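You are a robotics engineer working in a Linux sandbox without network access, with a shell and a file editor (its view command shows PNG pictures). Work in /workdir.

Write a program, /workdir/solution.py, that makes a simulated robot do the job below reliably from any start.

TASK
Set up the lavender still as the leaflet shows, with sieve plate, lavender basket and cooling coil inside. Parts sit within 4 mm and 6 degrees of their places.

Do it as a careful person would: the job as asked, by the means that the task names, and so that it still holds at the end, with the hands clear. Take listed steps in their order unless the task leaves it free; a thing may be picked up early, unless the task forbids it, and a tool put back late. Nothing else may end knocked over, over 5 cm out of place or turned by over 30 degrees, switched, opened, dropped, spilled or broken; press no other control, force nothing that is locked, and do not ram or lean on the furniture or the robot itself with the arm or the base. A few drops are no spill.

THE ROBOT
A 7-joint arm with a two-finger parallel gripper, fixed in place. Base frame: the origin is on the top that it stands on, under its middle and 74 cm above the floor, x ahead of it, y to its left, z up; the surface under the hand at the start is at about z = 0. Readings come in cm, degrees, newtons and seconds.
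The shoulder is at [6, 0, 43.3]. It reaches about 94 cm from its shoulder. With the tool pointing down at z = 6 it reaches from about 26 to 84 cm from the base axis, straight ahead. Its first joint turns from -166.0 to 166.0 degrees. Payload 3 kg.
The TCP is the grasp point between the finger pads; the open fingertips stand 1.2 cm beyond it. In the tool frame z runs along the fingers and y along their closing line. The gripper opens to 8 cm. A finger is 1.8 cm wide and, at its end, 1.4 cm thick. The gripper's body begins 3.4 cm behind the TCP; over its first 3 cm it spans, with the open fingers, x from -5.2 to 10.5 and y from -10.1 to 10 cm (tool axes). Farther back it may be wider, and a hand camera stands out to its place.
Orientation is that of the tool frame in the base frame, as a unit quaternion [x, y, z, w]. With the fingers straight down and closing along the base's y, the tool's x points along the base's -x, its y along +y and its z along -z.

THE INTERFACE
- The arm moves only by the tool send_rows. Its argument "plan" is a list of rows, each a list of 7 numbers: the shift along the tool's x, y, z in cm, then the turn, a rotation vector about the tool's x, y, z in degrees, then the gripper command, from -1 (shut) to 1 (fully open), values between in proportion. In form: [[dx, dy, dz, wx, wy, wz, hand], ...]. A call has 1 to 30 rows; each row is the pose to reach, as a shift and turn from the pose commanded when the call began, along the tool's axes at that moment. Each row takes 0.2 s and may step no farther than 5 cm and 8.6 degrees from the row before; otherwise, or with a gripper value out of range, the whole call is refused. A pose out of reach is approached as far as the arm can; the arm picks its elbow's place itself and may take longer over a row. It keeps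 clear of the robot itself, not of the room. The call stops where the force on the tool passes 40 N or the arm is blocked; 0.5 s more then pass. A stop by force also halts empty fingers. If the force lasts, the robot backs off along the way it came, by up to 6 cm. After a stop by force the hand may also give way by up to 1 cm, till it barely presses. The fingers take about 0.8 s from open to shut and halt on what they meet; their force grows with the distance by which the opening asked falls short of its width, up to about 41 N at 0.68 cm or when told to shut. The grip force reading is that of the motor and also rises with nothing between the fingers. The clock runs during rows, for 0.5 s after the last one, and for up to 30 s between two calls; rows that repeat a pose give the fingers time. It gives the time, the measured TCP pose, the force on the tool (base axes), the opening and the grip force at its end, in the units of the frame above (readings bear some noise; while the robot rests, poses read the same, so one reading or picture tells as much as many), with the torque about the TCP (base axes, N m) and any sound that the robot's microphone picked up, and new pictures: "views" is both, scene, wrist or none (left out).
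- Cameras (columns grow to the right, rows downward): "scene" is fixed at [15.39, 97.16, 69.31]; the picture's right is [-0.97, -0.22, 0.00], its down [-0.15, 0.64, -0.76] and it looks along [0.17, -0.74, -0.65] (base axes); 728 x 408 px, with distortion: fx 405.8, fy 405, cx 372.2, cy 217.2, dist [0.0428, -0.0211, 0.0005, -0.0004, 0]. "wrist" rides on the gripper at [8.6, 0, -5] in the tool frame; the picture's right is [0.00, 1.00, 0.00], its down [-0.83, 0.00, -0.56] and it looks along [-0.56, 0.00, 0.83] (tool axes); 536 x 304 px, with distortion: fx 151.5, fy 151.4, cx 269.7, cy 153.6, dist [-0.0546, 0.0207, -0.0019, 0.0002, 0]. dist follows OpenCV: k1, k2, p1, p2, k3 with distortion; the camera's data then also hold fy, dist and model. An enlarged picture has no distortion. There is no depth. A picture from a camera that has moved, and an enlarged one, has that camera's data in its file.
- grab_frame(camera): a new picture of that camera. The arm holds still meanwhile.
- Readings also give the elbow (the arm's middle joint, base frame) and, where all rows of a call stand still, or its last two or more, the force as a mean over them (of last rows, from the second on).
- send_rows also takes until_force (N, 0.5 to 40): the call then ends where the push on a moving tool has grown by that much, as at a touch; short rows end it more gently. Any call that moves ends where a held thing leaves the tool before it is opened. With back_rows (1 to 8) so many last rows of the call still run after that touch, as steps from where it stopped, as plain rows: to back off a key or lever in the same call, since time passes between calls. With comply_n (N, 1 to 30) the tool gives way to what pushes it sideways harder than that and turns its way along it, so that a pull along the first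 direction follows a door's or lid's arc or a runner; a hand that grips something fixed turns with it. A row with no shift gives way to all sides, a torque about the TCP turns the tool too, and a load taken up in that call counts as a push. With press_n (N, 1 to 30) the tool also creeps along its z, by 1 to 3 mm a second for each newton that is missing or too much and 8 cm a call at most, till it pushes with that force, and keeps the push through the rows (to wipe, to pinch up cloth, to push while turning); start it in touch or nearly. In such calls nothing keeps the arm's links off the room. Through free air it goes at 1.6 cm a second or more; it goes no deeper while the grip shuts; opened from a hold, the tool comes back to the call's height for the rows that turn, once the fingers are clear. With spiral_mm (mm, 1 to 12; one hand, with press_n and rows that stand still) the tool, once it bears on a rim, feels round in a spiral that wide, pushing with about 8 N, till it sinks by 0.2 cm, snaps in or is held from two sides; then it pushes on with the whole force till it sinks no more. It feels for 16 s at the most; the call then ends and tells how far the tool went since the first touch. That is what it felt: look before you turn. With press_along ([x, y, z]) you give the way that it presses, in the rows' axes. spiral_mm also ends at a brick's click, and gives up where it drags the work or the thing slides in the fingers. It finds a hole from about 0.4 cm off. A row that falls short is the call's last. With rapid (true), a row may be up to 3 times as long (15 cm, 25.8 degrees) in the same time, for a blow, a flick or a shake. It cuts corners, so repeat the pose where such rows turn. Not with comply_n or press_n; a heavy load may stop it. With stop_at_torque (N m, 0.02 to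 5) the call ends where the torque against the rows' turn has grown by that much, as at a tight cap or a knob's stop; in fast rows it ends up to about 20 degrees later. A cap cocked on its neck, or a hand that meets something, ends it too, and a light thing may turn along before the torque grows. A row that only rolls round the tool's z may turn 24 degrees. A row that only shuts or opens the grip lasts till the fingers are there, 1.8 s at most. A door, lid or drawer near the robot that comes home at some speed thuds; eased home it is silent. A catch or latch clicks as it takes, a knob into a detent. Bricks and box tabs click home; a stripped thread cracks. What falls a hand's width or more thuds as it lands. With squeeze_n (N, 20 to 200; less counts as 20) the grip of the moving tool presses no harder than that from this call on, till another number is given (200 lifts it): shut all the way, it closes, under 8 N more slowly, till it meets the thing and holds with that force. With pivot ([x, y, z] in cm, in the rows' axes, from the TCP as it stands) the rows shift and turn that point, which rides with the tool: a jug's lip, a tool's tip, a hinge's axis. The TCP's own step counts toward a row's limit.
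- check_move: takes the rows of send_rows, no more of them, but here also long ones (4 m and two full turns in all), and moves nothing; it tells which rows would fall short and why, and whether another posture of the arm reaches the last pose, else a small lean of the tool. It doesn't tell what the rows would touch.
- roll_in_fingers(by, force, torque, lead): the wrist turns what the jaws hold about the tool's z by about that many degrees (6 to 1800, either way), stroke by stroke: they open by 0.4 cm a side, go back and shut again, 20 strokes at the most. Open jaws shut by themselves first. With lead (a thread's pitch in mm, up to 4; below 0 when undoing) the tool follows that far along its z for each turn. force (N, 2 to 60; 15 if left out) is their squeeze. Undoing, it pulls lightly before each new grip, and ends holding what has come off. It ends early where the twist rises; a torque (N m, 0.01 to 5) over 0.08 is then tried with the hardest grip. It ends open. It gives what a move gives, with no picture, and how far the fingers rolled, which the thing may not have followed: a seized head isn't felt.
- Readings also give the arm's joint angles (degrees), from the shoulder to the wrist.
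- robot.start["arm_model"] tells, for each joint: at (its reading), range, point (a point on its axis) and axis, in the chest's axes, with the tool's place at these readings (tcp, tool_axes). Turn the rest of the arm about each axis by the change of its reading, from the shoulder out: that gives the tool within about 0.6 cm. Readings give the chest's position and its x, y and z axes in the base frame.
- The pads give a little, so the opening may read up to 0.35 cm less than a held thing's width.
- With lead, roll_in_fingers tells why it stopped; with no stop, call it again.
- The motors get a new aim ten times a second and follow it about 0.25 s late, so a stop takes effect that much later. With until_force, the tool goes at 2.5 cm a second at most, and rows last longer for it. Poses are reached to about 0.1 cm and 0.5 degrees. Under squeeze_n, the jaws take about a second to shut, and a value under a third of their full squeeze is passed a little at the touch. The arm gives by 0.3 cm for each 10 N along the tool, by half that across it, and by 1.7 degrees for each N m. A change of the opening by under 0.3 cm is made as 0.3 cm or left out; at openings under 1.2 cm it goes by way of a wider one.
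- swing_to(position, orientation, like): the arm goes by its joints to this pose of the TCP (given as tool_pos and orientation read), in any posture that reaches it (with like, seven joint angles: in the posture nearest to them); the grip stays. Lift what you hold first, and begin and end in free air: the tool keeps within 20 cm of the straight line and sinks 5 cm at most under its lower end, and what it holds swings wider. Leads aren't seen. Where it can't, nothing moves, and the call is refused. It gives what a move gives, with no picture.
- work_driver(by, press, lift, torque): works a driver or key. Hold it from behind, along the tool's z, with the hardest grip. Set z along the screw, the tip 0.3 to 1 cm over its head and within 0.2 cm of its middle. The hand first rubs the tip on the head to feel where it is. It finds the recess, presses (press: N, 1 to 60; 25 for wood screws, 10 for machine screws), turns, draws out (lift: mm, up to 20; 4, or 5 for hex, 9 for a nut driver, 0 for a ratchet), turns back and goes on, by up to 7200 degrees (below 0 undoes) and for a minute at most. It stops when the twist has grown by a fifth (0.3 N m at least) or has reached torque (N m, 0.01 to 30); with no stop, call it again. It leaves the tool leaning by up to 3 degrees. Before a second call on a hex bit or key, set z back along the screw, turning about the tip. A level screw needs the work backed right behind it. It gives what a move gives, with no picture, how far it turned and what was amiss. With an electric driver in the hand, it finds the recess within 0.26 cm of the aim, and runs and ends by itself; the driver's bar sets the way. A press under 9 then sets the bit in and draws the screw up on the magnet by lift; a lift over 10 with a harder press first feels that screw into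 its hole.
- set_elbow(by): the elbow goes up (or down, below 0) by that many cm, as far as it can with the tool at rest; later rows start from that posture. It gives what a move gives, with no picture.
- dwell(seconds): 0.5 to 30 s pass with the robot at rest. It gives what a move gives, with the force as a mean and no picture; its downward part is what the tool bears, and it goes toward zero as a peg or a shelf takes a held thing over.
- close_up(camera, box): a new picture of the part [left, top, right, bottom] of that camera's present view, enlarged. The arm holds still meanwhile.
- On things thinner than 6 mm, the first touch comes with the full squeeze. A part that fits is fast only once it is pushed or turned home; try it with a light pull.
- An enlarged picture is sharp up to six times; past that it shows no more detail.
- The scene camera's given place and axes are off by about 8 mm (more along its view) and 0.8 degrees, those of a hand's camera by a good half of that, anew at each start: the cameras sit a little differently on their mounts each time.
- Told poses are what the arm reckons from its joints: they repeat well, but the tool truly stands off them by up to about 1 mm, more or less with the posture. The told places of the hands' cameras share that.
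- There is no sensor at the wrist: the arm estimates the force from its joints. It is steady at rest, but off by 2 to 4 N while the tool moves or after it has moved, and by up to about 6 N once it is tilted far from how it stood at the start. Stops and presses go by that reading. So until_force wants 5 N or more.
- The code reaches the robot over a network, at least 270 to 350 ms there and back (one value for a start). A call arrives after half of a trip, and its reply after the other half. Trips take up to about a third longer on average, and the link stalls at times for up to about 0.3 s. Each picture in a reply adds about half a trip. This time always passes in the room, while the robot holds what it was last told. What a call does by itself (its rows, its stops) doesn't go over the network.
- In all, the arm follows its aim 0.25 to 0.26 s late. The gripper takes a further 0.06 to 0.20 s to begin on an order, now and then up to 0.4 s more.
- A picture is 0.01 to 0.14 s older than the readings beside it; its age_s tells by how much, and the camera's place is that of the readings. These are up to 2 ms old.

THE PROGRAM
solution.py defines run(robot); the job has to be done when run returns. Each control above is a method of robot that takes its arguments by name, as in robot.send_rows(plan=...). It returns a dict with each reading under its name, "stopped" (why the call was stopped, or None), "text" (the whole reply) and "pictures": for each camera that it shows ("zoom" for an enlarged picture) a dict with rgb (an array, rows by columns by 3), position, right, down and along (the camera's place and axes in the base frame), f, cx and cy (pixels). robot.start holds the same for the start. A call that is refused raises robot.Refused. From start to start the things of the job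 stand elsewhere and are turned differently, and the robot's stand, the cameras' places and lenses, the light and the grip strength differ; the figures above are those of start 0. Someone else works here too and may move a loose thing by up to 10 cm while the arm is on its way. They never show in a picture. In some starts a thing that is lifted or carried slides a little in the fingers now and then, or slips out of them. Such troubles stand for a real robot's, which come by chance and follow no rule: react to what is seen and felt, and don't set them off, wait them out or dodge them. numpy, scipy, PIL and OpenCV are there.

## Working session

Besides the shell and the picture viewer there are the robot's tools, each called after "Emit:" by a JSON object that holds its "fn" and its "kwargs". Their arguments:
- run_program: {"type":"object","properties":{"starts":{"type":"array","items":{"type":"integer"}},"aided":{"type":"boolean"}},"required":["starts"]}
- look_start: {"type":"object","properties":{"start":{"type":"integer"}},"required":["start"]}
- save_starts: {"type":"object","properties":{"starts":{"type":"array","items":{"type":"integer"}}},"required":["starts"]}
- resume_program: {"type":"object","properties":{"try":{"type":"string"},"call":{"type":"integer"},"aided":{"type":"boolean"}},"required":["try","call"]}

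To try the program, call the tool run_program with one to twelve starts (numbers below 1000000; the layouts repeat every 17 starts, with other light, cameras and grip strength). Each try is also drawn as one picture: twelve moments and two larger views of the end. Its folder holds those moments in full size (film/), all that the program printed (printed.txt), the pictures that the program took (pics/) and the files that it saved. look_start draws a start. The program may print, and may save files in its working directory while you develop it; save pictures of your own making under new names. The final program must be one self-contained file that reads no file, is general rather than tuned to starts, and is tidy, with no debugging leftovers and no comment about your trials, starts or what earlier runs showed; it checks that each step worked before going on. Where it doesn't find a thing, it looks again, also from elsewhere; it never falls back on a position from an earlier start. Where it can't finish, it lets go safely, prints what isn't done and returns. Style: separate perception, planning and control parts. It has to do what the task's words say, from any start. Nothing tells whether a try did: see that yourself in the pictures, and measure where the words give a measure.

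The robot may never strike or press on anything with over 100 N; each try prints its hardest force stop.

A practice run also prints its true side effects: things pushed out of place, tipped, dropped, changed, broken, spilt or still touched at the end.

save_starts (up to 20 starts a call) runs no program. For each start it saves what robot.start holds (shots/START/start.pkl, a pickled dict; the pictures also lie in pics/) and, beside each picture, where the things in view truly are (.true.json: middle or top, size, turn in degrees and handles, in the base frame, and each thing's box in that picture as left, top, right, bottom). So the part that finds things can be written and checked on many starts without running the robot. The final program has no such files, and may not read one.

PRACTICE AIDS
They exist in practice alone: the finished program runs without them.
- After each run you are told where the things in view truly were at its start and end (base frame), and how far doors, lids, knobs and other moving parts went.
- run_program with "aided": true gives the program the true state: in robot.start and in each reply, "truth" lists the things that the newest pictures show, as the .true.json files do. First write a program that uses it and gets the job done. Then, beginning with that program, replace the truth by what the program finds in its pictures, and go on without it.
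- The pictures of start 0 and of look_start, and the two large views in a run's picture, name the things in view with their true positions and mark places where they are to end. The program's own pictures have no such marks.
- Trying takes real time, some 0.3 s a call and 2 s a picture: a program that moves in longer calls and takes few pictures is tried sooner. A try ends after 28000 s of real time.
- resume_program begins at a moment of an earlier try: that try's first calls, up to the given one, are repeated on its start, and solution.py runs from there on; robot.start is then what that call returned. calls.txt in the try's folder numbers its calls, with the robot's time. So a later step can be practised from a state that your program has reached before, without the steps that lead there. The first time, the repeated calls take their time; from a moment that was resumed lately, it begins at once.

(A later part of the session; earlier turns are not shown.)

```bash
cd /workdir && cat src/g_scene.py src/j_scout.py
```

```text
# ======================================================================
# Perception: what stands where on the table
# ======================================================================

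class Optics:
    """What is learnt about the hand camera: the colour balance, and how it truly sits on its mount."""

    def __init__(self):
        self.gain, self.mount = np.ones(3), np.eye(4)

    def balance(self, views):
        """Take the commonest colour near the robot, the table's, for a neutral grey."""
        ground = np.array([level(a) * r for a in range(-70, 71, 2) for r in range(22, 56, 2)])
        colours = []
        for view in views:
            pixels = view.pixels(ground)
            column, row = pixels[view.within(pixels)].astype(int).T
            colours.append(view.rgb[row, column].astype(float))
        colours = np.concatenate(colours)
        self.gain = TABLE_GREY / np.median(colours[np.ptp(colours, axis=1) < 0.25 * colours.max(axis=1)], axis=0)

    def calibrate(self, views, stand, screens):
        """Fit the mount and the stand's pose together."""
        sights = [(view, screens_before(view, stand.middle, STAND.body.reach, screens))
                  for view in views if view.shows(stand.middle, 12)]

        def sightings(values):
            mount, pose = self.mount @ nudged(np.eye(4), values[6:]), nudged(stand.pose, values[:6])
            return [(view, view.told @ mount, STAND.body, pose, hiding) for view, hiding in sights]

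        values, outlines = fit_edges(sightings, [*RESTING, *[0.5] * 3, *[0.4] * 3], (16, 10, 6, 4, 3, 2))
        self.mount, stand.pose = self.mount @ nudged(np.eye(4), values[6:]), nudged(stand.pose, values[:6])
        return support_of(outlines)


class Scene:
    """The stand, the parts and the other things, as last seen."""

    def __init__(self, optics):
        self.optics, self.stand, self.others = optics, Thing(STAND), []
        self.parts = [Thing(kind) for kind in PARTS]
        self.named = {thing.name: thing for thing in [self.stand, *self.parts]}

    def things(self, *without):
        return [t for t in [self.stand, *self.parts, *self.others] if t.pose is not None and t not in without]

    def search(self, views, *without):
        return Search(views, self.things(*without))

    def missing(self):
        return [thing for thing in [self.stand, *self.parts] if thing.pose is None]

    def has(self, kind):
        return any(thing.kind is kind for thing in self.others)

    def loose_near(self, part, radius):
        """The other things round a part that somebody might have moved."""
        return [thing for thing in self.things(part) if not thing.seated and thing.kind not in (LEAFLET, WALL)
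                and np.linalg.norm((thing.middle - part.middle)[:2]) < radius]

    def riders(self, thing):
        """The parts that stand on a board."""
        return [part for part in self.things(thing) if part.kind.on and ground_under(part.middle, [thing])]

    def move(self, thing, pose):
        for part in self.riders(thing):
            part.pose = pose @ inverse(thing.pose) @ part.pose
        thing.pose = pose

    def holes_for(self, kind):
        return [t.pose @ kind.stowed for t in self.others if t.kind is PARTS_BOARD and kind.stowed is not None]

    def supports(self, part):
        """The things that a seated part stands on."""
        return [self.named[name] for name in (part.kind.on, *(["cooling coil"] if part.name == "swan neck" else []))]

    def seat_of(self, part):
        """Where the part belongs, going by the things that it stands on."""
        first, *second = self.supports(part)
        seat = first.pose @ part.kind.seat
        if second:
            high, low = apply(first.pose, SOCKETS[0]), apply(second[0].pose, SOCKETS[1])
            seat = frame([*(high + low)[:2] / 2, seat[2, 3]]) @ turn(z=heading(low - high)) @ shift(-NECK_SPAN / 2)
        return seat

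    def depth_of(self, part):
        """How far the part has to rise to come out of the seat or the hole that it is in."""
        places = [(hole, HOLE_DEPTH) for hole in self.holes_for(part.kind)] + [(self.seat_of(part), part.kind.depth)]
        return max([depth for pose, depth in places if np.linalg.norm(part.middle - apply(pose, part.kind.body.middle))
                    < 1.5 + depth / 2] + [0.0])

    def refit(self, views, thing):
        """Take the thing's pose from the views if they bear it out; gives their rating."""
        search = self.search(views, thing)
        find = search.either_end(search.again(thing.kind, thing.pose, slack_at_rest(thing.pose)))
        if find.score > PLAUSIBLE:
            thing.pose = find.pose
        return find.score

    def touch_up(self, views, thing):
        """Correct the pose of a thing that has not moved; tells whether the views show it."""
        find = self.search(views, thing).fitted(thing.kind, thing.pose, SEATED)
        if find.score > FAINT:
            thing.pose = find.pose
        return find.score > FAINT

    def refresh(self, views, things):
        """Check those of the things that are well in view, and follow any that has left its place."""
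        for thing in things:
            search = self.search(views, thing)
            if search.share_in_view(thing.kind, thing.pose) > 0.6:
                find = search.again(thing.kind, thing.pose, slack_at_rest(thing.pose))
                if find.score < FAINT:
                    self.follow(views, thing)
                elif find.score > CONVINCING and not thing.kind.alike(thing.pose, find.pose, 0.3, 3):
                    self.move(thing, find.pose)

    def follow(self, views, thing):
        """Look for a thing round the place where it was; tells whether it is found."""
        for guess in self.guesses(views, thing, thing.middle, 14.0)[:1]:
            if guess.score > PLAUSIBLE + 0.05:
                self.move(thing, guess.pose)
                return True
        return False

    def guesses(self, views, thing, centre, radius):
        """Where the thing may be at rest within `radius` of a point, the likeliest first."""
        kind = thing.kind
        search = self.search(views, thing, *self.riders(thing))
        finds = [find for height in ((0, BOARD_TOP) if kind.on else (0,))
                 for find in search.candidates(kind, (0, *kind.rests), (*centre[:2], height), radius)]
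        return ranked(finds + [search.again(kind, hole, RESTING) for hole in self.holes_for(kind)])

    def sits(self, views, part):
        """Whether the views show the part in its seat; if so, it counts as seated."""
        search, kind = self.search(views, part), part.kind
        seat = kind.spun(self.seat_of(part), part.pose)
        find = simplest_of([search.fitted(kind, seat, RESTING), search.again(kind, seat, LOOSE)], 0.75)
        off = apply(find.pose, kind.body.middle) - apply(seat, kind.body.middle)
        part.seated = find.score > PLAUSIBLE - 0.05 and abs(off[2]) < 0.3 and kind.alike(seat, find.pose, 0.5, 4)
        if part.seated:
            part.pose = frame([*find.pose[:2, 3], seat[2, 3]]) @ turn(z=heading(find.pose[:3, 0]))
        return part.seated

    def examine(self, views, part):
        """Find a part, however it lies, in close views of the place where it should be; tells whether it is there."""
        search, kind = self.search(views, part), part.kind
        if self.depth_of(part) == kind.depth and self.sits(views, part):
            return True
        finds = [search.again(kind, part.pose, slack_at_rest(part.pose)), *self.guesses(views, part, part.middle, 5.0)]
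        rest = best_of(finds)
        finds = [rest, search.again(kind, rest.pose, LOOSE), search.again(kind, part.pose, LOOSE)]
        if best_of(finds).score < CONVINCING:
            points = [part.middle, apply(rest.pose, kind.body.middle)][:2 if rest.score > FAINT else 1]
            finds += [search.tumbled(kind, point + UP) for point in points]
        find = search.either_end(simplest_of(finds, 0.8))
        if find.score > PLAUSIBLE:
            part.pose = find.pose
        return find.score > PLAUSIBLE

    def survey(self, views):
        """Find whatever is still missing in views from above."""
        if self.stand.pose is None:
            self.stand.pose = next((f.pose for f in self.search(views).candidates(STAND, (0,), radius=70, count=2)
                                    if f.score > 0.2), None)
            if self.stand.pose is None:
                return
            self.optics.calibrate(views, self.stand, self.search(views, self.stand).screens)
        self.find_parts_board(views)
        self.find_leaflet(views)
        self.find_small_things(views)

    def find_parts_board(self, views):
        """The swan neck stands in this board, and tells it from other boards."""
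        neck, search = self.named["swan neck"], self.search(views)
        if neck.pose is None:
            pairs = [(board, search.fitted(neck.kind, board.pose @ neck.kind.stowed, RESTING / 2))
                     for find in search.candidates(PARTS_BOARD, (0,)) for half_turn in (0, 180)
                     for board in [search.fitted(PARTS_BOARD, nudged(find.pose, (0, 0, 0, 0, 0, half_turn),
                                                                     PARTS_BOARD.body.middle), RESTING)]]
            for board, found in sorted(pairs, key=lambda pair: -pair[0].score - pair[1].score)[:1]:
                if min(board.score, found.score) > PLAUSIBLE:
                    neck.pose = found.pose
                    self.others.append(Thing(PARTS_BOARD, board.pose))

    def find_leaflet(self, views):
        if not self.has(LEAFLET):
            for find in self.search(views).facing_robot(LEAFLET, 100)[:1]:
                if find.score > CONVINCING:
                    self.others += [Thing(LEAFLET, find.pose), Thing(WALL, find.pose)]

    def find_small_things(self, views):
        """Give each piece of the table to the kind that matches it best; parts may also lie on their sides."""
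        kinds = [part.kind for part in self.missing() if part.name != "swan neck"]
        search = self.search(views)
        finds = [find for kind in kinds for find in search.candidates(kind, (0,))]
        finds += [search.fitted(kind, pose, RESTING / 2) for kind in kinds for pose in self.holes_for(kind)]
        finds += [find for kind in (PLANT, PHIAL) for find in search.candidates(kind, (0,), radius=112, count=5)]
        sure = assigned(finds, CONVINCING)
        search = Search(views, self.things() + sure)
        for kind in kinds:
            if not any(find.kind is kind for find in sure):
                finds += search.candidates(kind, kind.rests)
        for find in assigned(finds, PLAUSIBLE):
            if find.kind.on:
                self.named[find.kind.name].pose = find.pose
            else:
                self.others.append(Thing(find.kind, find.pose))


def assigned(finds, least):
    """The best finds that leave each other room, one for each part."""
    taken = []
    for find in ranked(finds):
        if find.score > least and not any(find.kind.on and other.kind is find.kind or overlap(find, other) for other in taken):
            taken.append(find)
    return taken
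# ======================================================================
# Control: getting about, and finding things
# ======================================================================

def corners_of(*things):
    return np.concatenate([apply(thing.pose, thing.kind.body.corners) for thing in things])


class Scout:
    """Takes the hand through free air, and keeps the scene up to date."""

    SURVEY_HEIGHT, SURVEY_RADIUS = 42.0, 45.0
    SWEEP = ((-18, (0.25, 0.55)), (18, (0.35,)))  # the hand's tilt and the tiles' heights, stop by stop

    def __init__(self, robot):
        self.arm, self.scene = Arm(robot), Scene(Optics())
        self.eyes = Eyes(robot, self.arm, self.scene.optics)
        self.failed = []  # tool poses that turned out to be blocked

    def planner(self, *without):
        return Planner(self.arm.kinematics, self.scene.things(*without), self.arm.joints, self.failed)

    def travel(self, joints, part=None, load=None):
        """Swing to a posture, with the part that is held and its points."""
        space = Space(self.arm.kinematics, self.scene.things(part))
        path = Router(space, self.arm.joints, self.arm.opening, load).path(joints)
        if path is None:
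            raise Blocked("there is no free way for the arm")
        for posture in path:
            self.arm.swing(posture)

    def sweep(self, offset=0.0):
        """Views of the whole table from above."""
        arm, views = self.arm, []
        if arm.tool[2, 3] < self.SURVEY_HEIGHT and self.scene.stand.pose is None:
            arm.slide(moved(arm.tool, UP * (self.SURVEY_HEIGHT - arm.tool[2, 3])), 10, None)
        bearings = np.arange(-105, 96, 20)[::-1 if arm.tool[1, 3] > 0 else 1] + offset
        for bearing, (tilt, heights) in zip(bearings, itertools.cycle(self.SWEEP)):
            spot = arm.kinematics.shoulder * (1, 1, 0) + level(bearing) * self.SURVEY_RADIUS + UP * self.SURVEY_HEIGHT
            with contextlib.suppress(Blocked):
                self.travel(arm.kinematics.best(tool_down(spot, bearing, tilt), arm.kinematics.strain))
                arm.open(FULL_OPENING)
                views += [self.eyes.tile((0.5, height), 2) for height in heights]
        return views

    def survey(self):
        """Find everything, sweeping the table anew if need be; then learn how the camera sits."""
        views = []
        for offset in (0, 10, -10):
            views += self.sweep(offset)
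            self.scene.optics.balance(views)
            self.scene.survey(views)
            if not self.scene.missing() and self.scene.has(LEAFLET):
                break
        if self.scene.stand.pose is None:
            raise Trouble("the stand is not to be seen")
        stand, search = self.scene.stand, self.scene.search(views, self.scene.stand)
        self.scene.optics.calibrate(views + self.views_round(stand, (30, 20, 30, 20)), stand, search.screens)
        for thing in self.scene.things(stand):
            if thing.kind is not WALL:
                self.scene.refit(views, thing)

    def views_round(self, thing, distances, margin=1.0):
        """Views of a thing from as many sides as there are distances, as far as the hand can get there."""
        views = []
        for k, distance in enumerate(distances):
            yaw = heading(thing.middle) + (k + 0.5) * 360 / len(distances) - 180
            joints = self.planner().lookout(thing.middle, distance, yaw + np.arange(-30, 31, 15))
            if joints is not None:
                with contextlib.suppress(Blocked):
                    self.travel(joints)
                    self.arm.open(FULL_OPENING)
                    views.append(self.eyes.on(corners_of(thing), margin))
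        return views

    def find(self, part):
        """Look for a part where it should be, then round that place, then all over the table; tells if it is found."""
        scene = self.scene
        if part.pose is not None:
            if self.verify(part, [part.pose]):
                return True
            views = self.views_round(part, (38, 38, 38), 18.0)
            scene.refresh(views, scene.loose_near(part, 25.0))
            if self.verify(part, self.likeliest(scene.guesses(views, part, part.middle, 25.0))):
                return True
        for offset in (10, -10):
            part.pose = None
            if self.verify(part, self.likeliest(scene.guesses(self.sweep(offset), part, np.zeros(3), 88.0))):
                return True
        return False

    @staticmethod
    def likeliest(guesses):
        return [guess.pose for guess in guesses[:3] if guess.score > FAINT]

    def verify(self, part, poses):
        """Look closely at these places in turn, till the part is seen at one of them."""
        before = part.pose
        for part.pose in poses:
            if self.scene.examine(self.views_round(part, (23, 23, 23), 5.0), part):
                return True
        part.pose = before
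        return False
```

```bash
cd /workdir && cat src/f_find.py
```

```text
# ======================================================================
# Perception: finding things in pictures
# ======================================================================

Find = namedtuple("Find", "score kind pose")
FAINT, PLAUSIBLE, CONVINCING = 0.15, 0.3, 0.5
SECTOR = 130.0  # the work lies within this angle of straight ahead

# How far a pose may be off, along and about x, y and z.
RESTING = np.array([0.5, 0.5, 0.003, 0.02, 0.02, 6.0])
LYING = np.array([0.5, 0.5, 0.1, 3.0, 3.0, 6.0])
SEATED = np.array([0.2, 0.2, 0.003, 0.05, 0.05, 2.0])
FIXED = np.full(6, 1e-4)
SLID = np.array([0.4, 0.15, 0.4, 0.01, 0.01, 0.01])
SWUNG = np.array([0.4, 0.15, 0.4, 0.01, 8.0, 0.01])
HELD = np.array([0.4, 0.15, 0.4, 3.0, 8.0, 3.0])
SPUN = np.array([0.01, 0.01, 0.01, 0.01, 0.01, 3.0])
LOOSE = np.array([0.5, 0.5, 0.4, 6.0, 6.0, 6.0])


def slack_at_rest(pose):
    return RESTING if abs(pose[2, 2]) > 0.999 else LYING


def patches(body, eye, count=11):
    """Points on a body as seen from `eye` and their materials; then points on rays that just miss it."""
    axes = swing(UP, body.middle - eye)
    seen = (body.corners - eye) @ axes
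    flat = seen[:, :2] / np.maximum(seen[:, 2:], 0.5)
    spread = np.linspace(-0.5, 0.5, count)
    grid = np.stack(np.meshgrid(spread, spread), axis=-1).reshape(-1, 2)
    grid = (flat.min(axis=0) + flat.max(axis=0)) / 2 + 1.35 * np.ptp(flat, axis=0) * grid
    rays = np.column_stack([grid, np.ones(len(grid))]) @ axes.T
    reach, materials = body.cast(eye, rays)
    hit = np.isfinite(reach)
    beside = cv2.dilate(hit.reshape(count, count).astype(np.uint8), np.ones((3, 3))).ravel().astype(bool) & ~hit
    around = eye + rays[beside] * np.linalg.norm(body.middle - eye)
    return eye + rays[hit] * reach[hit, None], materials[hit], around


def screens_before(view, point, reach, screens):
    """The fingers, and those of the (body, pose) pairs that may hide some of the ball round a point."""
    lens = view.camera[:3, 3]
    found = [(view.fingers, view.tool)]
    for body, pose in screens:
        middle = apply(pose, body.middle)
        share = np.clip((middle - lens) @ (point - lens) / np.sum((point - lens) ** 2), 0, 1)
        if np.linalg.norm(lens + share * (point - lens) - middle) < body.reach + share * reach:
            found.append((body, pose))
    return found


def overlap(a, b):
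    """Whether two finds or things claim the same piece of the table."""
    a, b = (cv2.convexHull(apply(x.pose, x.kind.body.corners)[:, :2].astype(np.float32)) for x in (a, b))
    return cv2.intersectConvexConvex(a, b)[0] > 0.25 * min(cv2.contourArea(a), cv2.contourArea(b))


def needle_in(view, pose, height):
    """The heading, in its own frame, of the red needle on a part's top; None if the view does not show it."""
    line = np.arange(-1.3, 1.31, 0.04)
    grid = np.stack(np.meshgrid(line, line, [height]), axis=-1)[:, :, 0]
    inside = np.hypot(grid[..., 0], grid[..., 1]) < 1.3
    colours, spots = view.sample(view.pixels(apply(pose, grid)))[inside], grid[inside][:, :2]
    redness = (colours[:, 0] - colours[:, 1:].mean(axis=1)) / (colours.mean(axis=1) + 1)
    redness -= np.median(redness)
    if redness.max() < 0.06 or unit(apply(inverse(pose), view.camera[:3, 3]) - UP * height)[2] < 0.2:
        return None
    weights = np.maximum(redness - redness.max() / 3, 0)
    middle = np.average(spots, axis=0, weights=weights)
    spreads, axes = np.linalg.eigh(np.cov(spots.T, aweights=weights, ddof=0))
    along = axes[:, 1] @ middle
    if spreads[0] < 0.1 ** 2 and 0.17 ** 2 < spreads[1] < 0.35 ** 2 and 0.35 < abs(along) < 0.8:
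        return heading(axes[:, 1] * along)
    return None


def dial_turned(kind, pose, views):
    """The pose turned so that the needle lies as the sharpest view shows it."""
    for view in sorted(views, key=lambda view: -view.scale_at(pose[:3, 3])):
        needle = needle_in(view, pose, kind.body.bounds[1][2])
        if needle is not None:
            return pose @ turn(z=needle - kind.dial)
    return pose


def cube(half, step, axes):
    """Offsets `step` apart that reach `half` along those of x, y and z that are marked in `axes`."""
    line = np.arange(-half, half + step, step)
    return np.stack(np.meshgrid(*[line if wanted else [0.0] for wanted in axes]), axis=-1).reshape(-1, 3)


def ground_under(point, things):
    """The height of the table or of the board under a point."""
    for thing in things:
        if thing.kind in (STAND, PARTS_BOARD):
            board = thing.kind.body.shapes[0]
            if np.all(np.abs(apply(inverse(thing.pose @ board.at), point)[:2]) < board.half[:2]):
                return BOARD_TOP
    return 0.0


class Search:
    """Looks for things in a set of views, among the things that are known."""

    def __init__(self, views, known):
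        self.views, self.known = views, known
        self.screens = [(PLINTH, np.eye(4))] + [(t.kind.body, t.pose) for t in known if t.kind is not WALL]

    def masks(self):
        return {view: view.uncovered([(view.fingers, view.tool), *self.screens]) for view in self.views}

    def best_views(self, point, reach, count):
        """The views that show the most of the ball round a point."""
        probes = point + reach * np.array([(0, 0, 0), *map(level, range(0, 360, 60))])
        rated = []
        for view in self.views:
            if view.shows(point, reach):
                column, row = np.clip(view.pixels(probes), 0, view.size - 1).astype(int).T
                rated.append((np.mean(self.masks[view][row, column]) * view.scale_at(point) ** 0.5, view))
        return [view for share, view in sorted(rated, key=lambda entry: -entry[0])[:count] if share > 0]

    def promise(self, kind, spot, half):
        """How much of the kind's colours and of clear edges shows round a spot, up to 1."""
        shares = []
        for view in self.best_views(spot, half, 2):
            (x, y), scale = view.pixels(spot).astype(int), view.scale_at(spot)
            span, size = int(scale * (half + kind.body.reach / 3)), scale * np.sort(np.ptp(kind.body.bounds, axis=0))
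            window = np.s_[max(y - span, 0):max(y + span, 0), max(x - span, 0):max(x + span, 0)]
            mask = self.masks[view][window]
            coloured = np.sum(np.max([view.likeness[m][window] for m in kind.colours], axis=0) * mask > 128)
            edged = np.sum((view.tensor[0][window] + view.tensor[2][window]) * mask > 25 ** 2)
            shares.append(min(coloured / (0.25 * size[1] * size[2]), edged / (8 * size[2]), 1))
        return np.mean(shares) if shares else 0.0

    def scores(self, kind, pose, views, offsets, step):
        """How well the kind matches at the pose when shifted by each of the offsets, which are `step` apart."""
        sums, counts = np.zeros((3, len(offsets))), np.zeros((3, len(offsets)))
        for view in views:
            relative, mask = inverse(view.camera) @ pose, self.masks[view]
            eye = inverse(relative)[:3, 3]
            points, tangents = kind.body.edges(eye, kind.body.reach / 5)
            along = view.project(apply(relative, points + 0.01 * tangents)) - view.project(apply(relative, points))
            direction = np.arctan2(along[:, 0], -along[:, 1]) / np.pi * EDGE_DIRECTIONS
            surface, materials, around = patches(kind.body, eye)
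            groups = ((points, len(COLOURS) + direction.round().astype(int) % EDGE_DIRECTIONS),
                      (surface, materials), (around, np.full(len(around), TABLE)))
            layers = view.layers(int(0.5 * step * view.scale_at(apply(pose, kind.body.middle))))
            shifts = (offsets @ view.camera[:3, :3]).astype(np.float32)
            for k, (spots, layer) in enumerate(groups):
                x, y, z = apply(relative, spots).astype(np.float32).T[:, :, None] + shifts.T[:, None]
                z = view.f / np.maximum(z, 1)
                column = np.clip(x * z + np.float32(view.centre[0] + 0.5), 0, view.size[0] - 1).astype(np.int32)
                row = np.clip(y * z + np.float32(view.centre[1] + 0.5), 0, view.size[1] - 1).astype(np.int32)
                index = row * view.size[0] + column
                seen = mask.take(index)
                sums[k] += np.sum(layers.take(index + layer[:, None] * mask.size) * seen, axis=0) / max(len(spots), 1)
                counts[k] += np.sum(seen, axis=0) / max(len(spots), 1)
        edges, surface, around = sums / 255 / (counts + 0.15)
        return edges * surface * (0.5 + 0.5 * around)

    def best_near(self, kind, poses, half, view_count):
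        """The best match when the kind is slid up to `half` from these poses, which share their middle."""
        step = np.clip(kind.body.reach / 14, 0.3, 1.5)
        offsets = cube(half, step, (1, 1, 0))
        views = self.best_views(apply(poses[0], kind.body.middle), max(half, kind.body.reach / 2), view_count)
        return self.best_shifts(kind, poses, views, offsets, step)[0]

    def vacant(self, find):
        """Whether a thing can be there: parts may lie on the boards, and nothing is behind the wall."""
        for thing in self.known:
            if thing.kind is WALL:
                if apply(inverse(thing.pose) @ find.pose, find.kind.body.middle)[1] > WALL.body.middle[1] + 2:
                    return False
            elif not (find.kind.on and thing.kind in (STAND, PARTS_BOARD)) and overlap(find, thing):
                return False
        corners = apply(find.pose, find.kind.body.corners)
        return not find.kind.on or abs(corners[:, 2].min() - ground_under(corners.mean(axis=0), self.known)) < 1

    def cells(self, kind, centre, radius):
        """The middles of the squares round a point in which the kind may be, and half their size."""
        half = max(5.0, 0.6 * kind.body.reach)
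        count = math.ceil((radius - half) / 2 / half)
        line = np.arange(-count, count + 1) * 2 * half
        spots = [np.add(centre, (x, y, 0)) for x in line for y in line if math.hypot(x, y) < radius + half / 2]
        return [spot for spot in spots if abs(heading(spot)) < SECTOR
                and self.promise(kind, spot + UP * min(kind.body.middle[2], 4), half) > 0.35], half

    def facing_robot(self, kind, radius):
        """The best match for each heading in which a big thing turns its front to the robot."""
        (spots, half), found = self.cells(kind, (0, 0, 0), radius), []
        for pose in kind.attitudes(0, 8):
            rough = [self.best_near(kind, [moved(pose, spot)], half, 2) for spot in spots if spot @ pose[:3, 1] > half]
            for find in [find for find in ranked(rough) if inverse(find.pose)[1, 3] < -25 and self.vacant(find)][:1]:
                found.append(self.fitted(kind, find.pose, RESTING * 3))
        return ranked([self.fitted(kind, find.pose, RESTING * 3) for find in ranked(found)[:4]])

    def candidates(self, kind, tilts, centre=(0, 0, 0), radius=88.0, count=3):
        """The best matches within `radius` of a point, fitted to the edges and rated."""
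        spots, half = self.cells(kind, centre, radius)
        stride = 120 if kind.period == 120 else 30
        rough = [self.best_near(kind, [moved(pose, spot) for pose in kind.attitudes(tilt, stride)], half, 2)
                 for tilt in tilts for spot in spots]
        found, seen = [], []
        for find in ranked(rough):
            middle = apply(find.pose, kind.body.middle)
            if len(found) < count and all(np.linalg.norm(middle - other) > half / 2 for other in seen) and self.vacant(find):
                seen.append(middle)
                turns = np.arange(-stride / 2, stride / 2 + 1, min(7.5, stride / 2))
                turns = [*turns, *(turns + 180 if stride == 30 else [])]
                pose = self.best_near(kind, headed(kind, find.pose, turns), half / 2, 3).pose
                found.append(self.fitted(kind, pose, slack_at_rest(pose) * max(1, kind.body.reach / 8)))
        return ranked(found)

    def share_in_view(self, kind, pose):
        """The largest share of a thing that one of the views shows unhidden."""
        points, shares = apply(pose, kind.body.surface(kind.body.reach / 3)), [0.0]
        for view in self.views:
            screens = screens_before(view, apply(pose, kind.body.middle), kind.body.reach, self.screens)
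            shares.append(np.mean([view.shows(point) for point in points] & unhidden(points, view.camera[:3, 3], screens)))
        return max(shares)

    def again(self, kind, pose, slack):
        """The best fit at or close to a pose."""
        find = self.fitted(kind, pose, slack)
        if find.score < CONVINCING:
            rough = self.best_near(kind, headed(kind, pose, (-12, -6, 0, 6, 12)), 1.5, 3)
            find = simplest_of([find, self.fitted(kind, rough.pose, slack)], 0.9)
        return find

    def either_end(self, find):
        """The find or the same thing end for end, going by the edges and by how the colours fill the outlines."""
        kind, middle = find.kind, frame(find.kind.body.middle)
        if 180 not in kind.rests:
            return find
        rival = self.again(kind, find.pose @ middle @ turn(x=180) @ inverse(middle), slack_at_rest(find.pose))
        own, other = self.filling(find), self.filling(rival)
        bonus = 5 * (other.sum() - own.sum()) / (len(own) + 1)
        return rival if rival.score + min(bonus, rival.score / 3) > find.score else find

    def filling(self, find):
        """For pixels within a find's outline, how much more they look like it than like the table."""
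        back, agreement = inverse(find.pose), [np.zeros(0)]
        for view in self.views:
            if view.shows(apply(find.pose, find.kind.body.middle), find.kind.body.reach):
                pixels = np.argwhere(self.masks[view][::2, ::2])[:, ::-1] * 2
                reach, materials = find.kind.body.cast(apply(back, view.camera[:3, 3]), view.rays(pixels) @ back[:3, :3].T)
                column, row = pixels[np.isfinite(reach)].T
                likeness = view.likeness[:, row, column] / 255
                agreement.append(likeness[materials[np.isfinite(reach)], np.arange(len(row))] - likeness[TABLE])
        return np.concatenate(agreement)

    def tumbled(self, kind, point):
        """The best fit at any tilt, with the thing's middle within a few centimetres of a point."""
        views, offsets = self.best_views(point, kind.body.reach, 3), cube(3.0, 0.6, (1, 1, 1))
        poses = [turn(z=yaw) @ turn(x=tilt) @ turn(z=spin - yaw) for tilt in range(0, 181, 15)
                 for yaw in np.arange(0, 360, 15 / max(math.sin(math.radians(tilt)), 0.01))
                 for spin in range(0, 1 if kind.round else kind.period, 40)]
        poses = [moved(pose, point - apply(pose, kind.body.middle)) for pose in poses]
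        finds = [self.fitted(kind, find.pose, LOOSE) for find in self.best_shifts(kind, poses, views, offsets, 0.6)[:6]]
        return best_of(finds)

    def best_shifts(self, kind, poses, views, offsets, step):
        """The best match for each of the poses when it is shifted by the offsets, the best of them first."""
        scores = [self.scores(kind, pose, views, offsets, step) for pose in poses]
        return ranked([Find(row.max(), kind, moved(pose, offsets[row.argmax()])) for row, pose in zip(scores, poses)])

    def in_hand(self, kind, pose, tool, expected):
        """The fit of a held part that assumes the least movement in the fingers, if it rates nearly as the best."""
        finds = [self.fitted(kind, pose, slack, tool) for slack in (FIXED, SLID, SWUNG, HELD)]
        if best_of(finds).score < expected:
            finds.append(self.swung(kind, pose, tool))
        find = simplest_of(finds, 0.87)
        return self.respun(find) if kind.period == 120 else find

    def respun(self, find):
        """A ring turned about its own axis till its lugs fit."""
        rough = best_of([self.fitted(find.kind, find.pose @ turn(z=a), FIXED) for a in sorted(range(-21, 22, 3), key=abs)])
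        return self.fitted(find.kind, rough.pose, SPUN, rough.pose)

    def swung(self, kind, pose, tool):
        """The best fit of a held part that may have slid far between the fingers and swung about their closing line."""
        poses = [tool @ turn(y=pitch) @ inverse(tool) @ pose for pitch in range(-104, 105, 8)]
        rough = self.best_shifts(kind, poses, self.views, cube(2.1, 0.3, (1, 0, 1)) @ tool[:3, :3].T, 0.5)
        best = best_of([self.fitted(kind, find.pose, SWUNG, tool) for find in rough[:4]])
        return simplest_of([best, self.fitted(kind, best.pose, HELD, tool)], 0.87)

    def fitted(self, kind, pose, slack, about=None):
        """The pose fitted to the edges, with a rating of how well edges and colours agree with it.

        `slack` holds along and about the axes of the frame `about`, or of the base frame at the thing's middle."""
        body, middle = kind.body, apply(pose, kind.body.middle)
        about = frame(middle) if about is None else about
        sights = [(view, screens_before(view, middle, body.reach, self.screens))
                  for view in self.views if view.shows(middle, body.reach / 2)]
        if not sights:
            return Find(0.0, kind, pose)

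        def trial(values):
            return about @ nudged(np.eye(4), values) @ inverse(about) @ pose

        def sightings(values):
            return [(view, view.camera, body, trial(values), screens) for view, screens in sights]

        reach = 1.3 * max(slack[:3]) * max(view.scale_at(middle) for view, _ in sights)
        values, outlines = fit_edges(sightings, slack, [span for span in (12, 8, 5) if span < reach + 3] + [3, 2])
        found = trial(values) if kind.dial is None else dial_turned(kind, trial(values), [view for view, _ in sights])
        return Find(support_of(outlines) * colour_match(sightings(values)), kind, found)


def headed(kind, pose, turns):
    """The pose turned about the upright through its middle by each of these angles, where that would show."""
    shows = not kind.round or abs(pose[2, 2]) < 0.99
    return [nudged(pose, (0, 0, 0, 0, 0, a), kind.body.middle) for a in (turns if shows else [0])]


def ranked(finds):
    return sorted(finds, key=lambda find: -find.score)


def best_of(finds):
    return max(finds, key=lambda find: find.score)


def simplest_of(finds, share):
    """The first of the finds that has this share of the best rating."""
    return next(find for find in finds if find.score >= share * best_of(finds).score)


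def colour_match(sightings):
    """The share of the visible surface that has the colour of its material."""
    total, count = 0.0, 5
    for view, camera, body, pose, screens in sightings:
        points, materials, _ = patches(body, apply(inverse(pose), camera[:3, 3]), 19)
        points = apply(pose, points)
        keep = unhidden(points, camera[:3, 3], screens) & view.within(view.pixels(points))
        column, row = view.pixels(points[keep]).round().astype(int).T
        total, count = total + np.sum(view.likeness[materials[keep], row, column] / 255), count + np.sum(keep)
    return total / count
```

```bash
cd /workdir && cat src/d_things.py src/i_arm.py
```

```text
# ======================================================================
# What is known beforehand: the robot's own shape and the shapes of the things
# ======================================================================

FINGERTIP, FULL_OPENING = 1.2, 8.0
PAD_AHEAD, PAD_BEHIND, PAD_ASIDE = 1.1, 0.6, 0.85  # how far a pad reaches from the TCP
LENS = np.array([8.6, 0.0, -5.0])
CLEAR_SIGHT = unit([-0.4, 0.0, 0.92])  # a line of sight from the lens that passes well clear of the fingers

PALM = Body(
    Box(HAND, (-1.85, 1.85), (-10.2, 10.2), (-3.4, -5.0)),
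    Box(HAND, (-2.25, 2.25), (-10.4, 10.4), (-5.0, -7.0)),
    Box(HAND, (-2.8, 2.8), (-10.4, 10.4), (-7.0, -10.0)),
    Box(HAND, (-3.5, 3.5), (-10.0, 10.0), (-10.0, -15.0)),
    Box(HAND, (-5.3, -2.0), (-2.1, 2.1), (-4.3, -8.5)),
    Box(HAND, (-1.4, 1.4), (-1.4, 1.4), (-1.4, 1.4), at=shift(9.0, 0, -6.6) @ turn(y=-34)),
    Box(HAND, (0, 6.5), (-0.7, 0.7), (-0.7, 0.7), at=shift(2.5, 0, -9.6) @ turn(y=-23)),
    tube(HAND, 4.8, (0, 0, -10.5), (0, 0, -18)),
)


@functools.lru_cache(maxsize=None)
def fingers_at(opening):
    """The fingers in the tool's frame when they are this far apart."""
    boxes = []
    for side in (0, 180):
        at = turn(z=side) @ shift(y=opening / 2)
        boxes += [Box(HAND, (-0.9, 0.9), (0, 1.45), (-0.7, FINGERTIP), at=at),
                  Box(HAND, (-1.0, 1.0), (-0.55, 0), (-2.2, 0), at=at @ shift(0, 1.45, -0.6) @ turn(x=33)),
                  Box(HAND, (-1.05, 1.05), (1.1, 2.65), (-3.4, -2.2), at=at)]
    return Body(*boxes)


PLINTH = Body(Box(IRON, (-20, 15), (-12.8, 22), (7, 10)), tube(IRON, 12.0, (0, 0, 0), (0, 0, 7)),
              tube(IRON, 3.5, (-16, 17.5, 10), (-16, 17.5, 100)), tube(HAND, 8.0, (5, 0, 10), (5, 0, 46)))


class Hold:
    """A stretch of a part, from `low` to `high` along the z of `at`, that the pads can squeeze along its y.

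    Between the two `blind` tilts of the hand, the camera would see too little of the part."""

    def __init__(self, width, low, high, at=None, cost=0.0, blind=(0, 0)):
        self.width, self.low, self.high, self.cost, self.blind = width, low, high, cost, blind
        self.at = np.eye(4) if at is None else at


class Kind:
    """A kind of thing. `period` is the turn after which it looks the same (0: round); `bulk` is the room it takes.

    A part goes `depth` deep into its `seat`, a pose in the frame of the thing that it stands `on`.
    `weight` is its centre of mass, `rests` are the tilts in which it can lie on the table, and
    `stowed` is its pose on the parts board, if that has a hole for it. A part with a `dial` is round
    but for the needle on its top, which has this heading."""

    def __init__(self, name, body, period=0, bulk=None, on=None, seat=None, depth=0.0, holds=(), weight=0.0, rests=(),
                 stowed=None, dial=None):
        self.name, self.body, self.bulk, self.dial = name, body, bulk or body, dial
        self.round, self.period = not period, period if dial is None else 360
        self.on, self.seat, self.depth, self.holds, self.rests, self.stowed = on, seat, depth, holds, rests, stowed
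        self.weight = np.array([0.0, 0.0, weight]) if np.isscalar(weight) else np.array(weight, float)
        self.foot = np.linalg.norm(body.corners[body.corners[:, 2] < 0.01, :2], axis=1).max(initial=0)

    def points(self):
        return self.bulk.surface(0.6 if self.on else 0.9 if self.bulk.reach < 25 else 2.5)

    def colours(self):
        """The materials by which it stands out from the table."""
        shapes = self.body.shapes if self.on else self.body.shapes[:1]
        materials = {material for shape in shapes for material in shape.materials}
        return list(materials - {STEEL, WHITE, IRON} or materials)

    def spins(self, pose):
        """All the poses in which it looks as it does in this one."""
        return [pose @ turn(z=a) for a in range(0, 360, self.period or 10)]

    def spun(self, pose, near):
        """Of all the poses in which it looks as it does in `pose`, the one most like `near`."""
        relative = pose[:3, :3].T @ near[:3, :3]
        angle = math.degrees(math.atan2(relative[1, 0] - relative[0, 1], relative[0, 0] + relative[1, 1]))
        return pose @ turn(z=round(angle / self.period) * self.period if self.period else angle)

    def alike(self, first, second, distance, angle):
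        """Whether it looks the same in two poses, to within this distance of its middle and this angle."""
        centred = [pose @ frame(self.body.middle) for pose in (self.spun(first, second), second)]
        return close(*centred, distance, angle)

    def attitudes(self, tilt, step):
        """Its poses on the table at this tilt and at headings `step` apart, with its middle over the origin."""
        pose = turn(x=tilt)
        middle = apply(pose, self.body.middle)
        pose = moved(pose, [-middle[0], -middle[1], -apply(pose, self.body.corners)[:, 2].min()])
        span = 360 if tilt % 180 else 1 if self.round else self.period
        return [turn(z=yaw) @ pose for yaw in np.arange(0, span, step)]


BOILER_X, COOLER_X, BOARD_TOP, POST_ANGLES = -7.0, 9.0, 2.2, (90, 210, 330)
NECK_SPAN = COOLER_X - BOILER_X
SOCKETS = (0, 0, 7.0), (0, 0, 14.0)  # the mouths for the swan neck, on the dome and on the coil


def station(x, spread, shoulder, bore):
    """Three posts with pins round a brass ring."""
    z = BOARD_TOP
    posts = [Lathe(IRON, (0, z), (0.45, z), (0.45, shoulder), (0.22, shoulder), (0.22, shoulder + 1.17),
                   (0.13, shoulder + 1.4), (0, shoulder + 1.4), at=frame(level(a) * spread + [x, 0, 0]))
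             for a in POST_ANGLES]
    return [Lathe(BRASS, (bore, z), (bore + 0.28, z), (bore + 0.28, z + 0.6), (bore, z + 0.6), at=shift(x)), *posts]


def ring_kind(name, inner, outer, spread, seat):
    lugs = [Lathe(IRON, (0.4, 0), (0.74, 0), (0.74, 1), (0.27, 1), (0.27, 0.2), at=frame(level(a) * spread))
            for a in POST_ANGLES]
    body = Body(Lathe(IRON, (inner, 0), (outer, 0), (outer, 1), (inner + 0.12, 1), (inner, 0.88)), *lugs)
    holds = [Hold(outer - inner, 0, 1, turn(z=aside) @ shift(y=-(inner + outer) / 2) @ turn(z=flip), abs(aside) / 100)
             for aside in (0, -14, 14, -28, 28) for flip in (0, 180)]
    return Kind(name, body, 120, on="stand", seat=seat, depth=1.4, holds=holds, weight=0.5)


def swan_neck_body():
    bends = [(0, 0, 7.4), (5.05, 0, 7.85), (11.05, 0, 7.05), (15.5, 0, 5.6), (NECK_SPAN, 0, 3.8), (NECK_SPAN, 0, 1.8)]
    return Body(
        Lathe(BRASS, (0, 3.8), (0.42, 3.8), (0.55, 3.95), (0.55, 5.2), (1, 5.2), (1, 5.55), COPPER, (0.9, 5.55),
              BRASS, (0.9, 8.5), (0.9, 10.1), (0.54, 10.1), (0.34, 9.9), (0.34, 8), (0, 8)),
        Lathe(BRASS, (0, 0), (0.42, 0), (0.55, 0.15), (0.55, 1.4), (1, 1.4), (1, 1.8), (0, 1.8), at=shift(NECK_SPAN)),
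        *[tube(COPPER, 0.64, a, b) for a, b in zip(bends, bends[1:])])


STAND = Kind("stand", Body(Box(WOOD, (-16.94, 16.94), (-8.46, 8.46), (0, BOARD_TOP - 0.18)),
                           *station(BOILER_X, 5.8, 8.0, 2.72), *station(COOLER_X, 4.6, 12.0, 2.42)), 360)

# The parts, in the order of the leaflet.
PARTS = (
    Kind("spirit burner",
         Body(Lathe(BRASS, (0, 0), (2.3, 0), (2.5, 0.2), (2.5, 2.2), STEEL, (0.6, 3), (0.6, 3.8), WHITE, (0.3, 3.8),
                    (0.3, 4.4), (0.2, 4.5), (0, 4.5))),
         on="stand", seat=shift(BOILER_X, 0, BOARD_TOP), depth=0.7, weight=1.4, rests=(90, 130),
         holds=[Hold(5.0, 0.4, 2.2), Hold(1.2, 3.0, 3.8)]),
    ring_kind("large ring", 4.0, 5.2, 5.8, shift(BOILER_X, 0, 8.0)),
    Kind("boiler",
         Body(Lathe(COPPER, (0, 0), (3.55, 0), (3.9, 0.45), (3.9, 0.9), (4.7, 0.9), (4.7, 1.2), (5, 2.15), (5, 3.4),
                    (4.3, 4.8), (2.9, 5.8), BRASS, (2.9, 6.2), (2.9, 7.8), (2.68, 7.8), COPPER, (2.6, 7.68), (2.6, 6.2),
                    (2, 6.2), (2, 5.8), (3, 4), (3, 0.5), (0, 0.5))),
         on="large ring", seat=shift(z=0.1), depth=0.9, weight=3.3, rests=(90, 115, 180),
         holds=[Hold(5.8, 5.8, 7.8)]),
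    Kind("sieve plate",
         Body(Lathe(STEEL, (0, 0), (2.5, 0), (2.5, 0.18), (0.59, 0.18), (0.59, 2.4), (0, 2.4))),
         on="boiler", seat=shift(z=6.2), depth=1.6, weight=0.5, rests=(132,), holds=[Hold(1.2, 0.2, 2.4)]),
    Kind("short column",
         Body(Lathe(BRASS, (2.2, 0), (2.4, 0), (2.52, 0.15), (2.52, 1.1), (2.88, 1.1), COPPER, (2.85, 1.9), (2.85, 7.5),
                    (2.65, 7.5), (2.55, 7.38), (2.55, 2.25), (1.93, 2.25), BRASS, (1.93, 2.1), (2.2, 1.9))),
         on="boiler", seat=shift(z=6.72), depth=1.1, weight=3.5, rests=(90, 180), holds=[Hold(5.7, 2.0, 7.5)]),
    Kind("lavender basket",
         Body(Lathe(PURPLE, (0, 0), (2.3, 0), STEEL, (2.3, 3.87), (2.37, 3.87), (2.37, 4), PURPLE, (2.25, 4),
                    STEEL, (0.59, 4), (0.59, 7.1), (0, 7.1))),
         on="short column", seat=shift(z=2.28), depth=5.2, weight=2.4, rests=(90,),
         holds=[Hold(1.2, 4.0, 7.1), Hold(4.6, 0.2, 4.0, cost=3)]),
    Kind("onion dome",
         Body(Lathe(BRASS, (2.25, 0), (2.36, 0), (2.48, 0.15), (2.48, 1), (2.85, 1), COPPER, (2.85, 1.3), (3.4, 1.9),
                    (3.57, 2.65), (3.4, 3.5), (2.72, 4.3), BRASS, (1.09, 5.2), (1.09, 7), (0.82, 7), COPPER,
                    (0.63, 6.78), (0.63, 4.5), (2.25, 3))),
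         on="short column", seat=shift(z=6.5), depth=1.0, weight=2.9, rests=(65, 123),
         holds=[Hold(2.15, 5.2, 7.0), Hold(7.1, 1.9, 3.5, cost=4)]),
    Kind("blue flask",
         Body(Lathe(BLUE, (0, 0), (1.95, 0), (2.2, 0.3), (2.2, 2), (1.15, 3.42), (1.15, 5.2), (0.89, 5.2),
                    (0.78, 5.07), (0.78, 3.4), (0, 3.4))),
         on="stand", seat=shift(COOLER_X, 0, BOARD_TOP), depth=0.7, weight=1.9, rests=(90, 109, 180),
         holds=[Hold(2.3, 3.45, 5.2), Hold(4.4, 0.3, 2.0, cost=3)]),
    Kind("funnel",
         Body(Lathe(WHITE, (0.32, 0), (0.62, 0), (0.75, 0.12), (0.75, 1.4), (1.2, 1.4), (2, 2.6), (2, 3.6), (1.68, 3.6),
                    (1.68, 2.6), (0.32, 1.55))),
         on="blue flask", seat=shift(z=3.8), depth=1.4, weight=2.2, rests=(62, 90, 180), stowed=shift(8, -7, 0.6),
         holds=[Hold(4.0, 2.6, 3.6), Hold(1.5, 0.1, 1.4, cost=3)]),
    ring_kind("small ring", 2.67, 4.0, 4.6, shift(COOLER_X, 0, 12.0)),
    Kind("tall cooler",
         Body(Lathe(COPPER, (0.42, 0), (2.25, 0), (2.58, 0.33), (2.58, 0.9), (2.9, 0.9), BRASS, (2.9, 2.95),
                    COPPER, (2.9, 3.05), BRASS, (2.9, 7.95), COPPER, (2.9, 8.05), (2.9, 10), (2.73, 10), (2.6, 9.76),
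                    (2.6, 1.2), (1.38, 1.2), (0.42, 0.6))),
         on="small ring", seat=shift(z=0.1), depth=0.9, weight=4.3, rests=(90, 180), holds=[Hold(5.8, 1.0, 10.0)]),
    Kind("cooling coil",
         Body(Lathe(COPPER, (0, 0), (0.25, 0), (0.35, 0.1), BRASS, (0.35, 2), (1.17, 2.55), (1.17, 2.9), (0, 2.9)),
              tube(COPPER, 1.9, (0, 0, 3.6), (0, 0, 9.7)),
              Lathe(BRASS, (0, 11), (2.5, 11), (2.5, 11.3), (1.09, 11.3), (1.09, 14), (0.82, 14), (0.63, 13.78),
                    (0.63, 12), (0, 12))),
         on="tall cooler", seat=shift(z=-1.6), depth=11.6, weight=8.0, rests=(86,), stowed=shift(1, -7),
         holds=[Hold(2.15, 11.4, 14.0, blind=(-100, -35)), Hold(3.9, 5.0, 9.7, cost=3)]),
    Kind("swan neck", swan_neck_body(), 360, on="onion dome", seat=shift(z=1.8), depth=1.4, weight=(6.9, 0, 6.2),
         rests=(90, -90), stowed=shift(z=0.6),
         holds=[Hold(1.28, -0.3, 0.3, shift(7.0, 0, 7.6) @ turn(x=roll) @ turn(z=flip), abs(roll) / 25)
                for flip in (0, 180) for roll in (0, -15, 15, -30, 30, -60, 60, -90, 90)]
         + [Hold(1.8, 8.5, 10.1, turn(z=side), 3) for side in (-90, 90)]),
    Kind("thermometer",
         Body(Lathe(STEEL, (0, 0), (0.18, 0), (0.3, 0.1), (0.3, 1.5), (1.67, 1.5), (1.67, 2.7), WHITE, (1.62, 2.8),
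                    (0, 2.8))),
         on="swan neck", seat=shift(z=8.6), depth=1.5, weight=2.1, rests=(45, 90, 180), stowed=shift(15, -7, 0.5),
         dial=200.0, holds=[Hold(3.33, 1.5, 2.8, turn(z=a)) for a in range(0, 360, 20)]),
)

# What else stands on the table. The wall is behind the leaflet.
PARTS_BOARD = Kind("parts board", Body(Box(WOOD, (-2.5, 18.5), (-9.5, 2.5), (0, 2)),
                                       Box(WOOD, (-2, 2), (-2, 2), (2, 5.8))), 360)
HOLE_DEPTH = 2.0
SHEET = Box(PRINT, (-21.1, 21.1), (0, 0.2), (0, 30.3), at=shift(0, -9.6, 0.2) @ turn(x=-29.5))
LEAFLET = Kind("leaflet", Body(SHEET), 360, bulk=Body(SHEET, Box(WHITE, (-21.1, 21.1), (-5, 9.7), (0, 8))))
WALL = Kind("wall", Body(Box(TABLE, (-30, 110), (9.5, 9.6), (0, 70))), 360)
PLANT = Kind("lavender plant",
             Body(Lathe(CLAY, (0, 0), (4, 0), (5.3, 8), (5.45, 10.3), (4.9, 10.3), IRON, (4.3, 8.2), (0, 8.2))),
             bulk=Body(Lathe(CLAY, (0, 0), (4, 0), (5.6, 10), (9.3, 14), (9.3, 23), (7.5, 27), (7, 32.5), (0, 32.5))))
PHIAL = Kind("oil phial", Body(Lathe(GLASS, (0, 0), (1.7, 0), WHITE, (1.7, 1.3), GLASS, (1.7, 4.3), (1.7, 4.8),
                                     (0.9, 6.3), IRON, (0.9, 6.55), (0.9, 8), (0, 8))))


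class Thing:
    """A thing of some kind; its pose is None while it is unknown."""

    def __init__(self, kind, pose=None):
        self.kind, self.name, self.pose, self.seated = kind, kind.name, pose, False

    @property
    def middle(self):
        return apply(self.pose, self.kind.body.middle)

# ======================================================================
# Control: the arm and the gripper
# ======================================================================

class Trouble(Exception):
    """A step did not go as planned."""


class Blocked(Trouble):
    """The hand cannot get where it was to go."""


class Lost(Trouble):
    """The part is not where it was thought to be."""


class Slipped(Lost):
    """The held part has left the fingers."""


class Arm:
    """Moves the robot and keeps its latest readings."""

    ROW_TIME, MOST_ROWS = 0.2, 30
    SHUT = 0.12  # at a smaller opening there is nothing between the fingers
    HOP = np.array([45, 40, 45, 45, 60, 45, 100])

    def __init__(self, robot):
        self.robot, self.kinematics = robot, Kinematics(robot.start)
        self.asked, self.held_width = FULL_OPENING, None
        self.read(robot.start)

    def read(self, reply):
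        self.tool = frame(reply["tool_pos"], Rotation.from_quat(reply["orientation"]).as_matrix())
        self.joints, self.opening = np.array(reply["joint angles"], float), float(reply["gripper_width"])
        self.force = np.array(reply["force"], float)
        if self.held_width is not None and (self.opening < self.held_width - min(0.6 * self.held_width, 1.2)
                                            or "left the tool" in str(reply["stopped"])):
            self.catch()
        return reply["stopped"]

    def catch(self):
        """After a slip, shut the fingers to learn whether they still hold some of the part."""
        self.held_width = None
        self.read(self.robot.send_rows(plan=self.rows_to(self.tool, 8), views="none"))
        if self.opening < self.SHUT:
            raise Slipped("it has left the fingers")
        self.held_width = self.opening
        raise Trouble("it has slid in the fingers")

    def rows_to(self, target, count):
        """Rows that lead straight from the measured pose to the target."""
        steps = [between(np.eye(4), inverse(self.tool) @ target, (k + 1) / count) for k in range(count)]
        return [[*map(float, T[:3, 3]), *map(float, vector_of(T[:3, :3])), self.asked / 4 - 1] for T in steps]

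    def slide(self, target, speed=2.5, touch=12.0):
        """Move in a straight line, in cm a second, till the push grows by `touch`. Tells whether the way was free."""
        while True:
            distance, angle = gap(self.tool, target)
            count = max(1, math.ceil(max(distance / speed, angle / (5 * speed)) / self.ROW_TIME))
            guard = {} if touch is None else {"until_force": touch}
            if self.read(self.robot.send_rows(plan=self.rows_to(target, count)[:self.MOST_ROWS], views="none", **guard)):
                return False
            left, askew = gap(self.tool, target)
            if count <= self.MOST_ROWS:
                return left < 0.6 and askew < 2.5
            if left + askew / 5 > distance + angle / 5 - speed:
                return False

    def can_slide(self, target):
        """Ask the robot whether it would get there in a straight line."""
        return "every row is in reach" in self.robot.check_move(plan=self.rows_to(target, 1))["text"]

    def feel_in(self, force):
        """Bear down on a rim and feel round for the way in."""
        self.read(self.robot.send_rows(plan=self.rows_to(self.tool, 5), press_n=force, spiral_mm=4,
                                       press_along=(-self.tool[2, :3]).tolist(), views="none"))

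    def swing(self, joints, halvings=2):
        """Go straight in the joints, in hops that the robot takes as they are."""
        hops = math.ceil(np.max(np.abs(joints - self.joints) / self.HOP) - 1e-6)
        for posture in np.linspace(self.joints, joints, max(hops, 1) + 1)[1:]:
            self.hop(posture, halvings)

    def hop(self, joints, halvings):
        tool = self.kinematics.tool(joints)
        try:
            reply = self.robot.swing_to(position=tool[:3, 3].tolist(), like=joints.tolist(),
                                        orientation=Rotation.from_matrix(tool[:3, :3]).as_quat().tolist())
        except self.robot.Refused as refusal:
            if not halvings:
                raise Blocked(f"a swing was refused: {refusal}") from None
            self.hop((self.joints + joints) / 2, halvings - 1)
            self.hop(joints, halvings - 1)
            return
        stopped = self.read(reply)
        if stopped:
            raise Blocked(f"a swing was stopped: {stopped}")

    def fingers(self, opening, **options):
        self.asked = float(opening)
        self.read(self.robot.send_rows(plan=self.rows_to(self.tool, 1), views="none", **options))

    def open(self, opening):
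        self.held_width = None
        if abs(opening - self.asked) > 0.05:
            self.fingers(opening)

    def grip(self, width, squeeze):
        """Shut the fingers; tells whether they hold something of about this width."""
        self.fingers(0.0, squeeze_n=squeeze)
        if abs(self.opening - width) < 0.45:
            self.held_width = self.opening
        return self.held_width is not None


class Eyes:
    """Takes enlarged pictures with the hand camera."""

    SHARPNESS = 22.0  # pixels to a centimetre

    def __init__(self, robot, arm, optics):
        self.robot, self.arm, self.optics = robot, arm, optics
        picture = robot.start["pictures"]["wrist"]
        self.lens = inverse(arm.tool) @ View(picture, optics, arm.tool, arm.opening).told
        self.matrix = np.array([[picture["f"], 0, picture["cx"]], [0, picture["fy"], picture["cy"]], [0, 0, 1.0]])
        self.distortion, self.size = np.array(picture["dist"], float), np.array(picture["rgb"].shape[1::-1])

    def tile(self, middle=(0.5, 0.5), zoom=1.0):
        """The piece of the picture round `middle`, which is given in shares of its width and height."""
        corner = np.clip(np.subtract(middle, 0.5 / zoom), 0, 1 - 1 / zoom)
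        box = (np.array([corner, corner + 1 / zoom]) * self.size).round().astype(int).ravel().tolist()
        picture = self.robot.close_up(camera="wrist", box=box)["pictures"]["zoom"]
        return View(picture, self.optics, self.arm.tool, self.arm.opening)

    def on(self, points, margin=1.0):
        """A view that takes in the points with a margin."""
        seen = apply(inverse(self.arm.tool @ self.lens @ self.optics.mount), points)
        seen[:, 2] = np.maximum(seen[:, 2], np.maximum(np.abs(seen[:, 0]) / 2, np.abs(seen[:, 1]) / 1.2))
        pixels = cv2.projectPoints(seen, np.zeros(3), np.zeros(3), self.matrix, self.distortion)[0][:, 0]
        scale = self.matrix[0, 0] / np.linalg.norm(seen.mean(axis=0))
        low, high = pixels.min(axis=0) - margin * scale, pixels.max(axis=0) + margin * scale
        low, high = np.clip([low, high], 0, self.size)
        nearest = self.matrix[0, 0] / np.linalg.norm(seen, axis=1).min()
        zoom = min(self.SHARPNESS / max(scale, nearest / 1.25), *(self.size / np.maximum(high - low, 1)))
        return self.tile((low + high) / 2 / self.size, np.clip(zoom, 1, 6))
```

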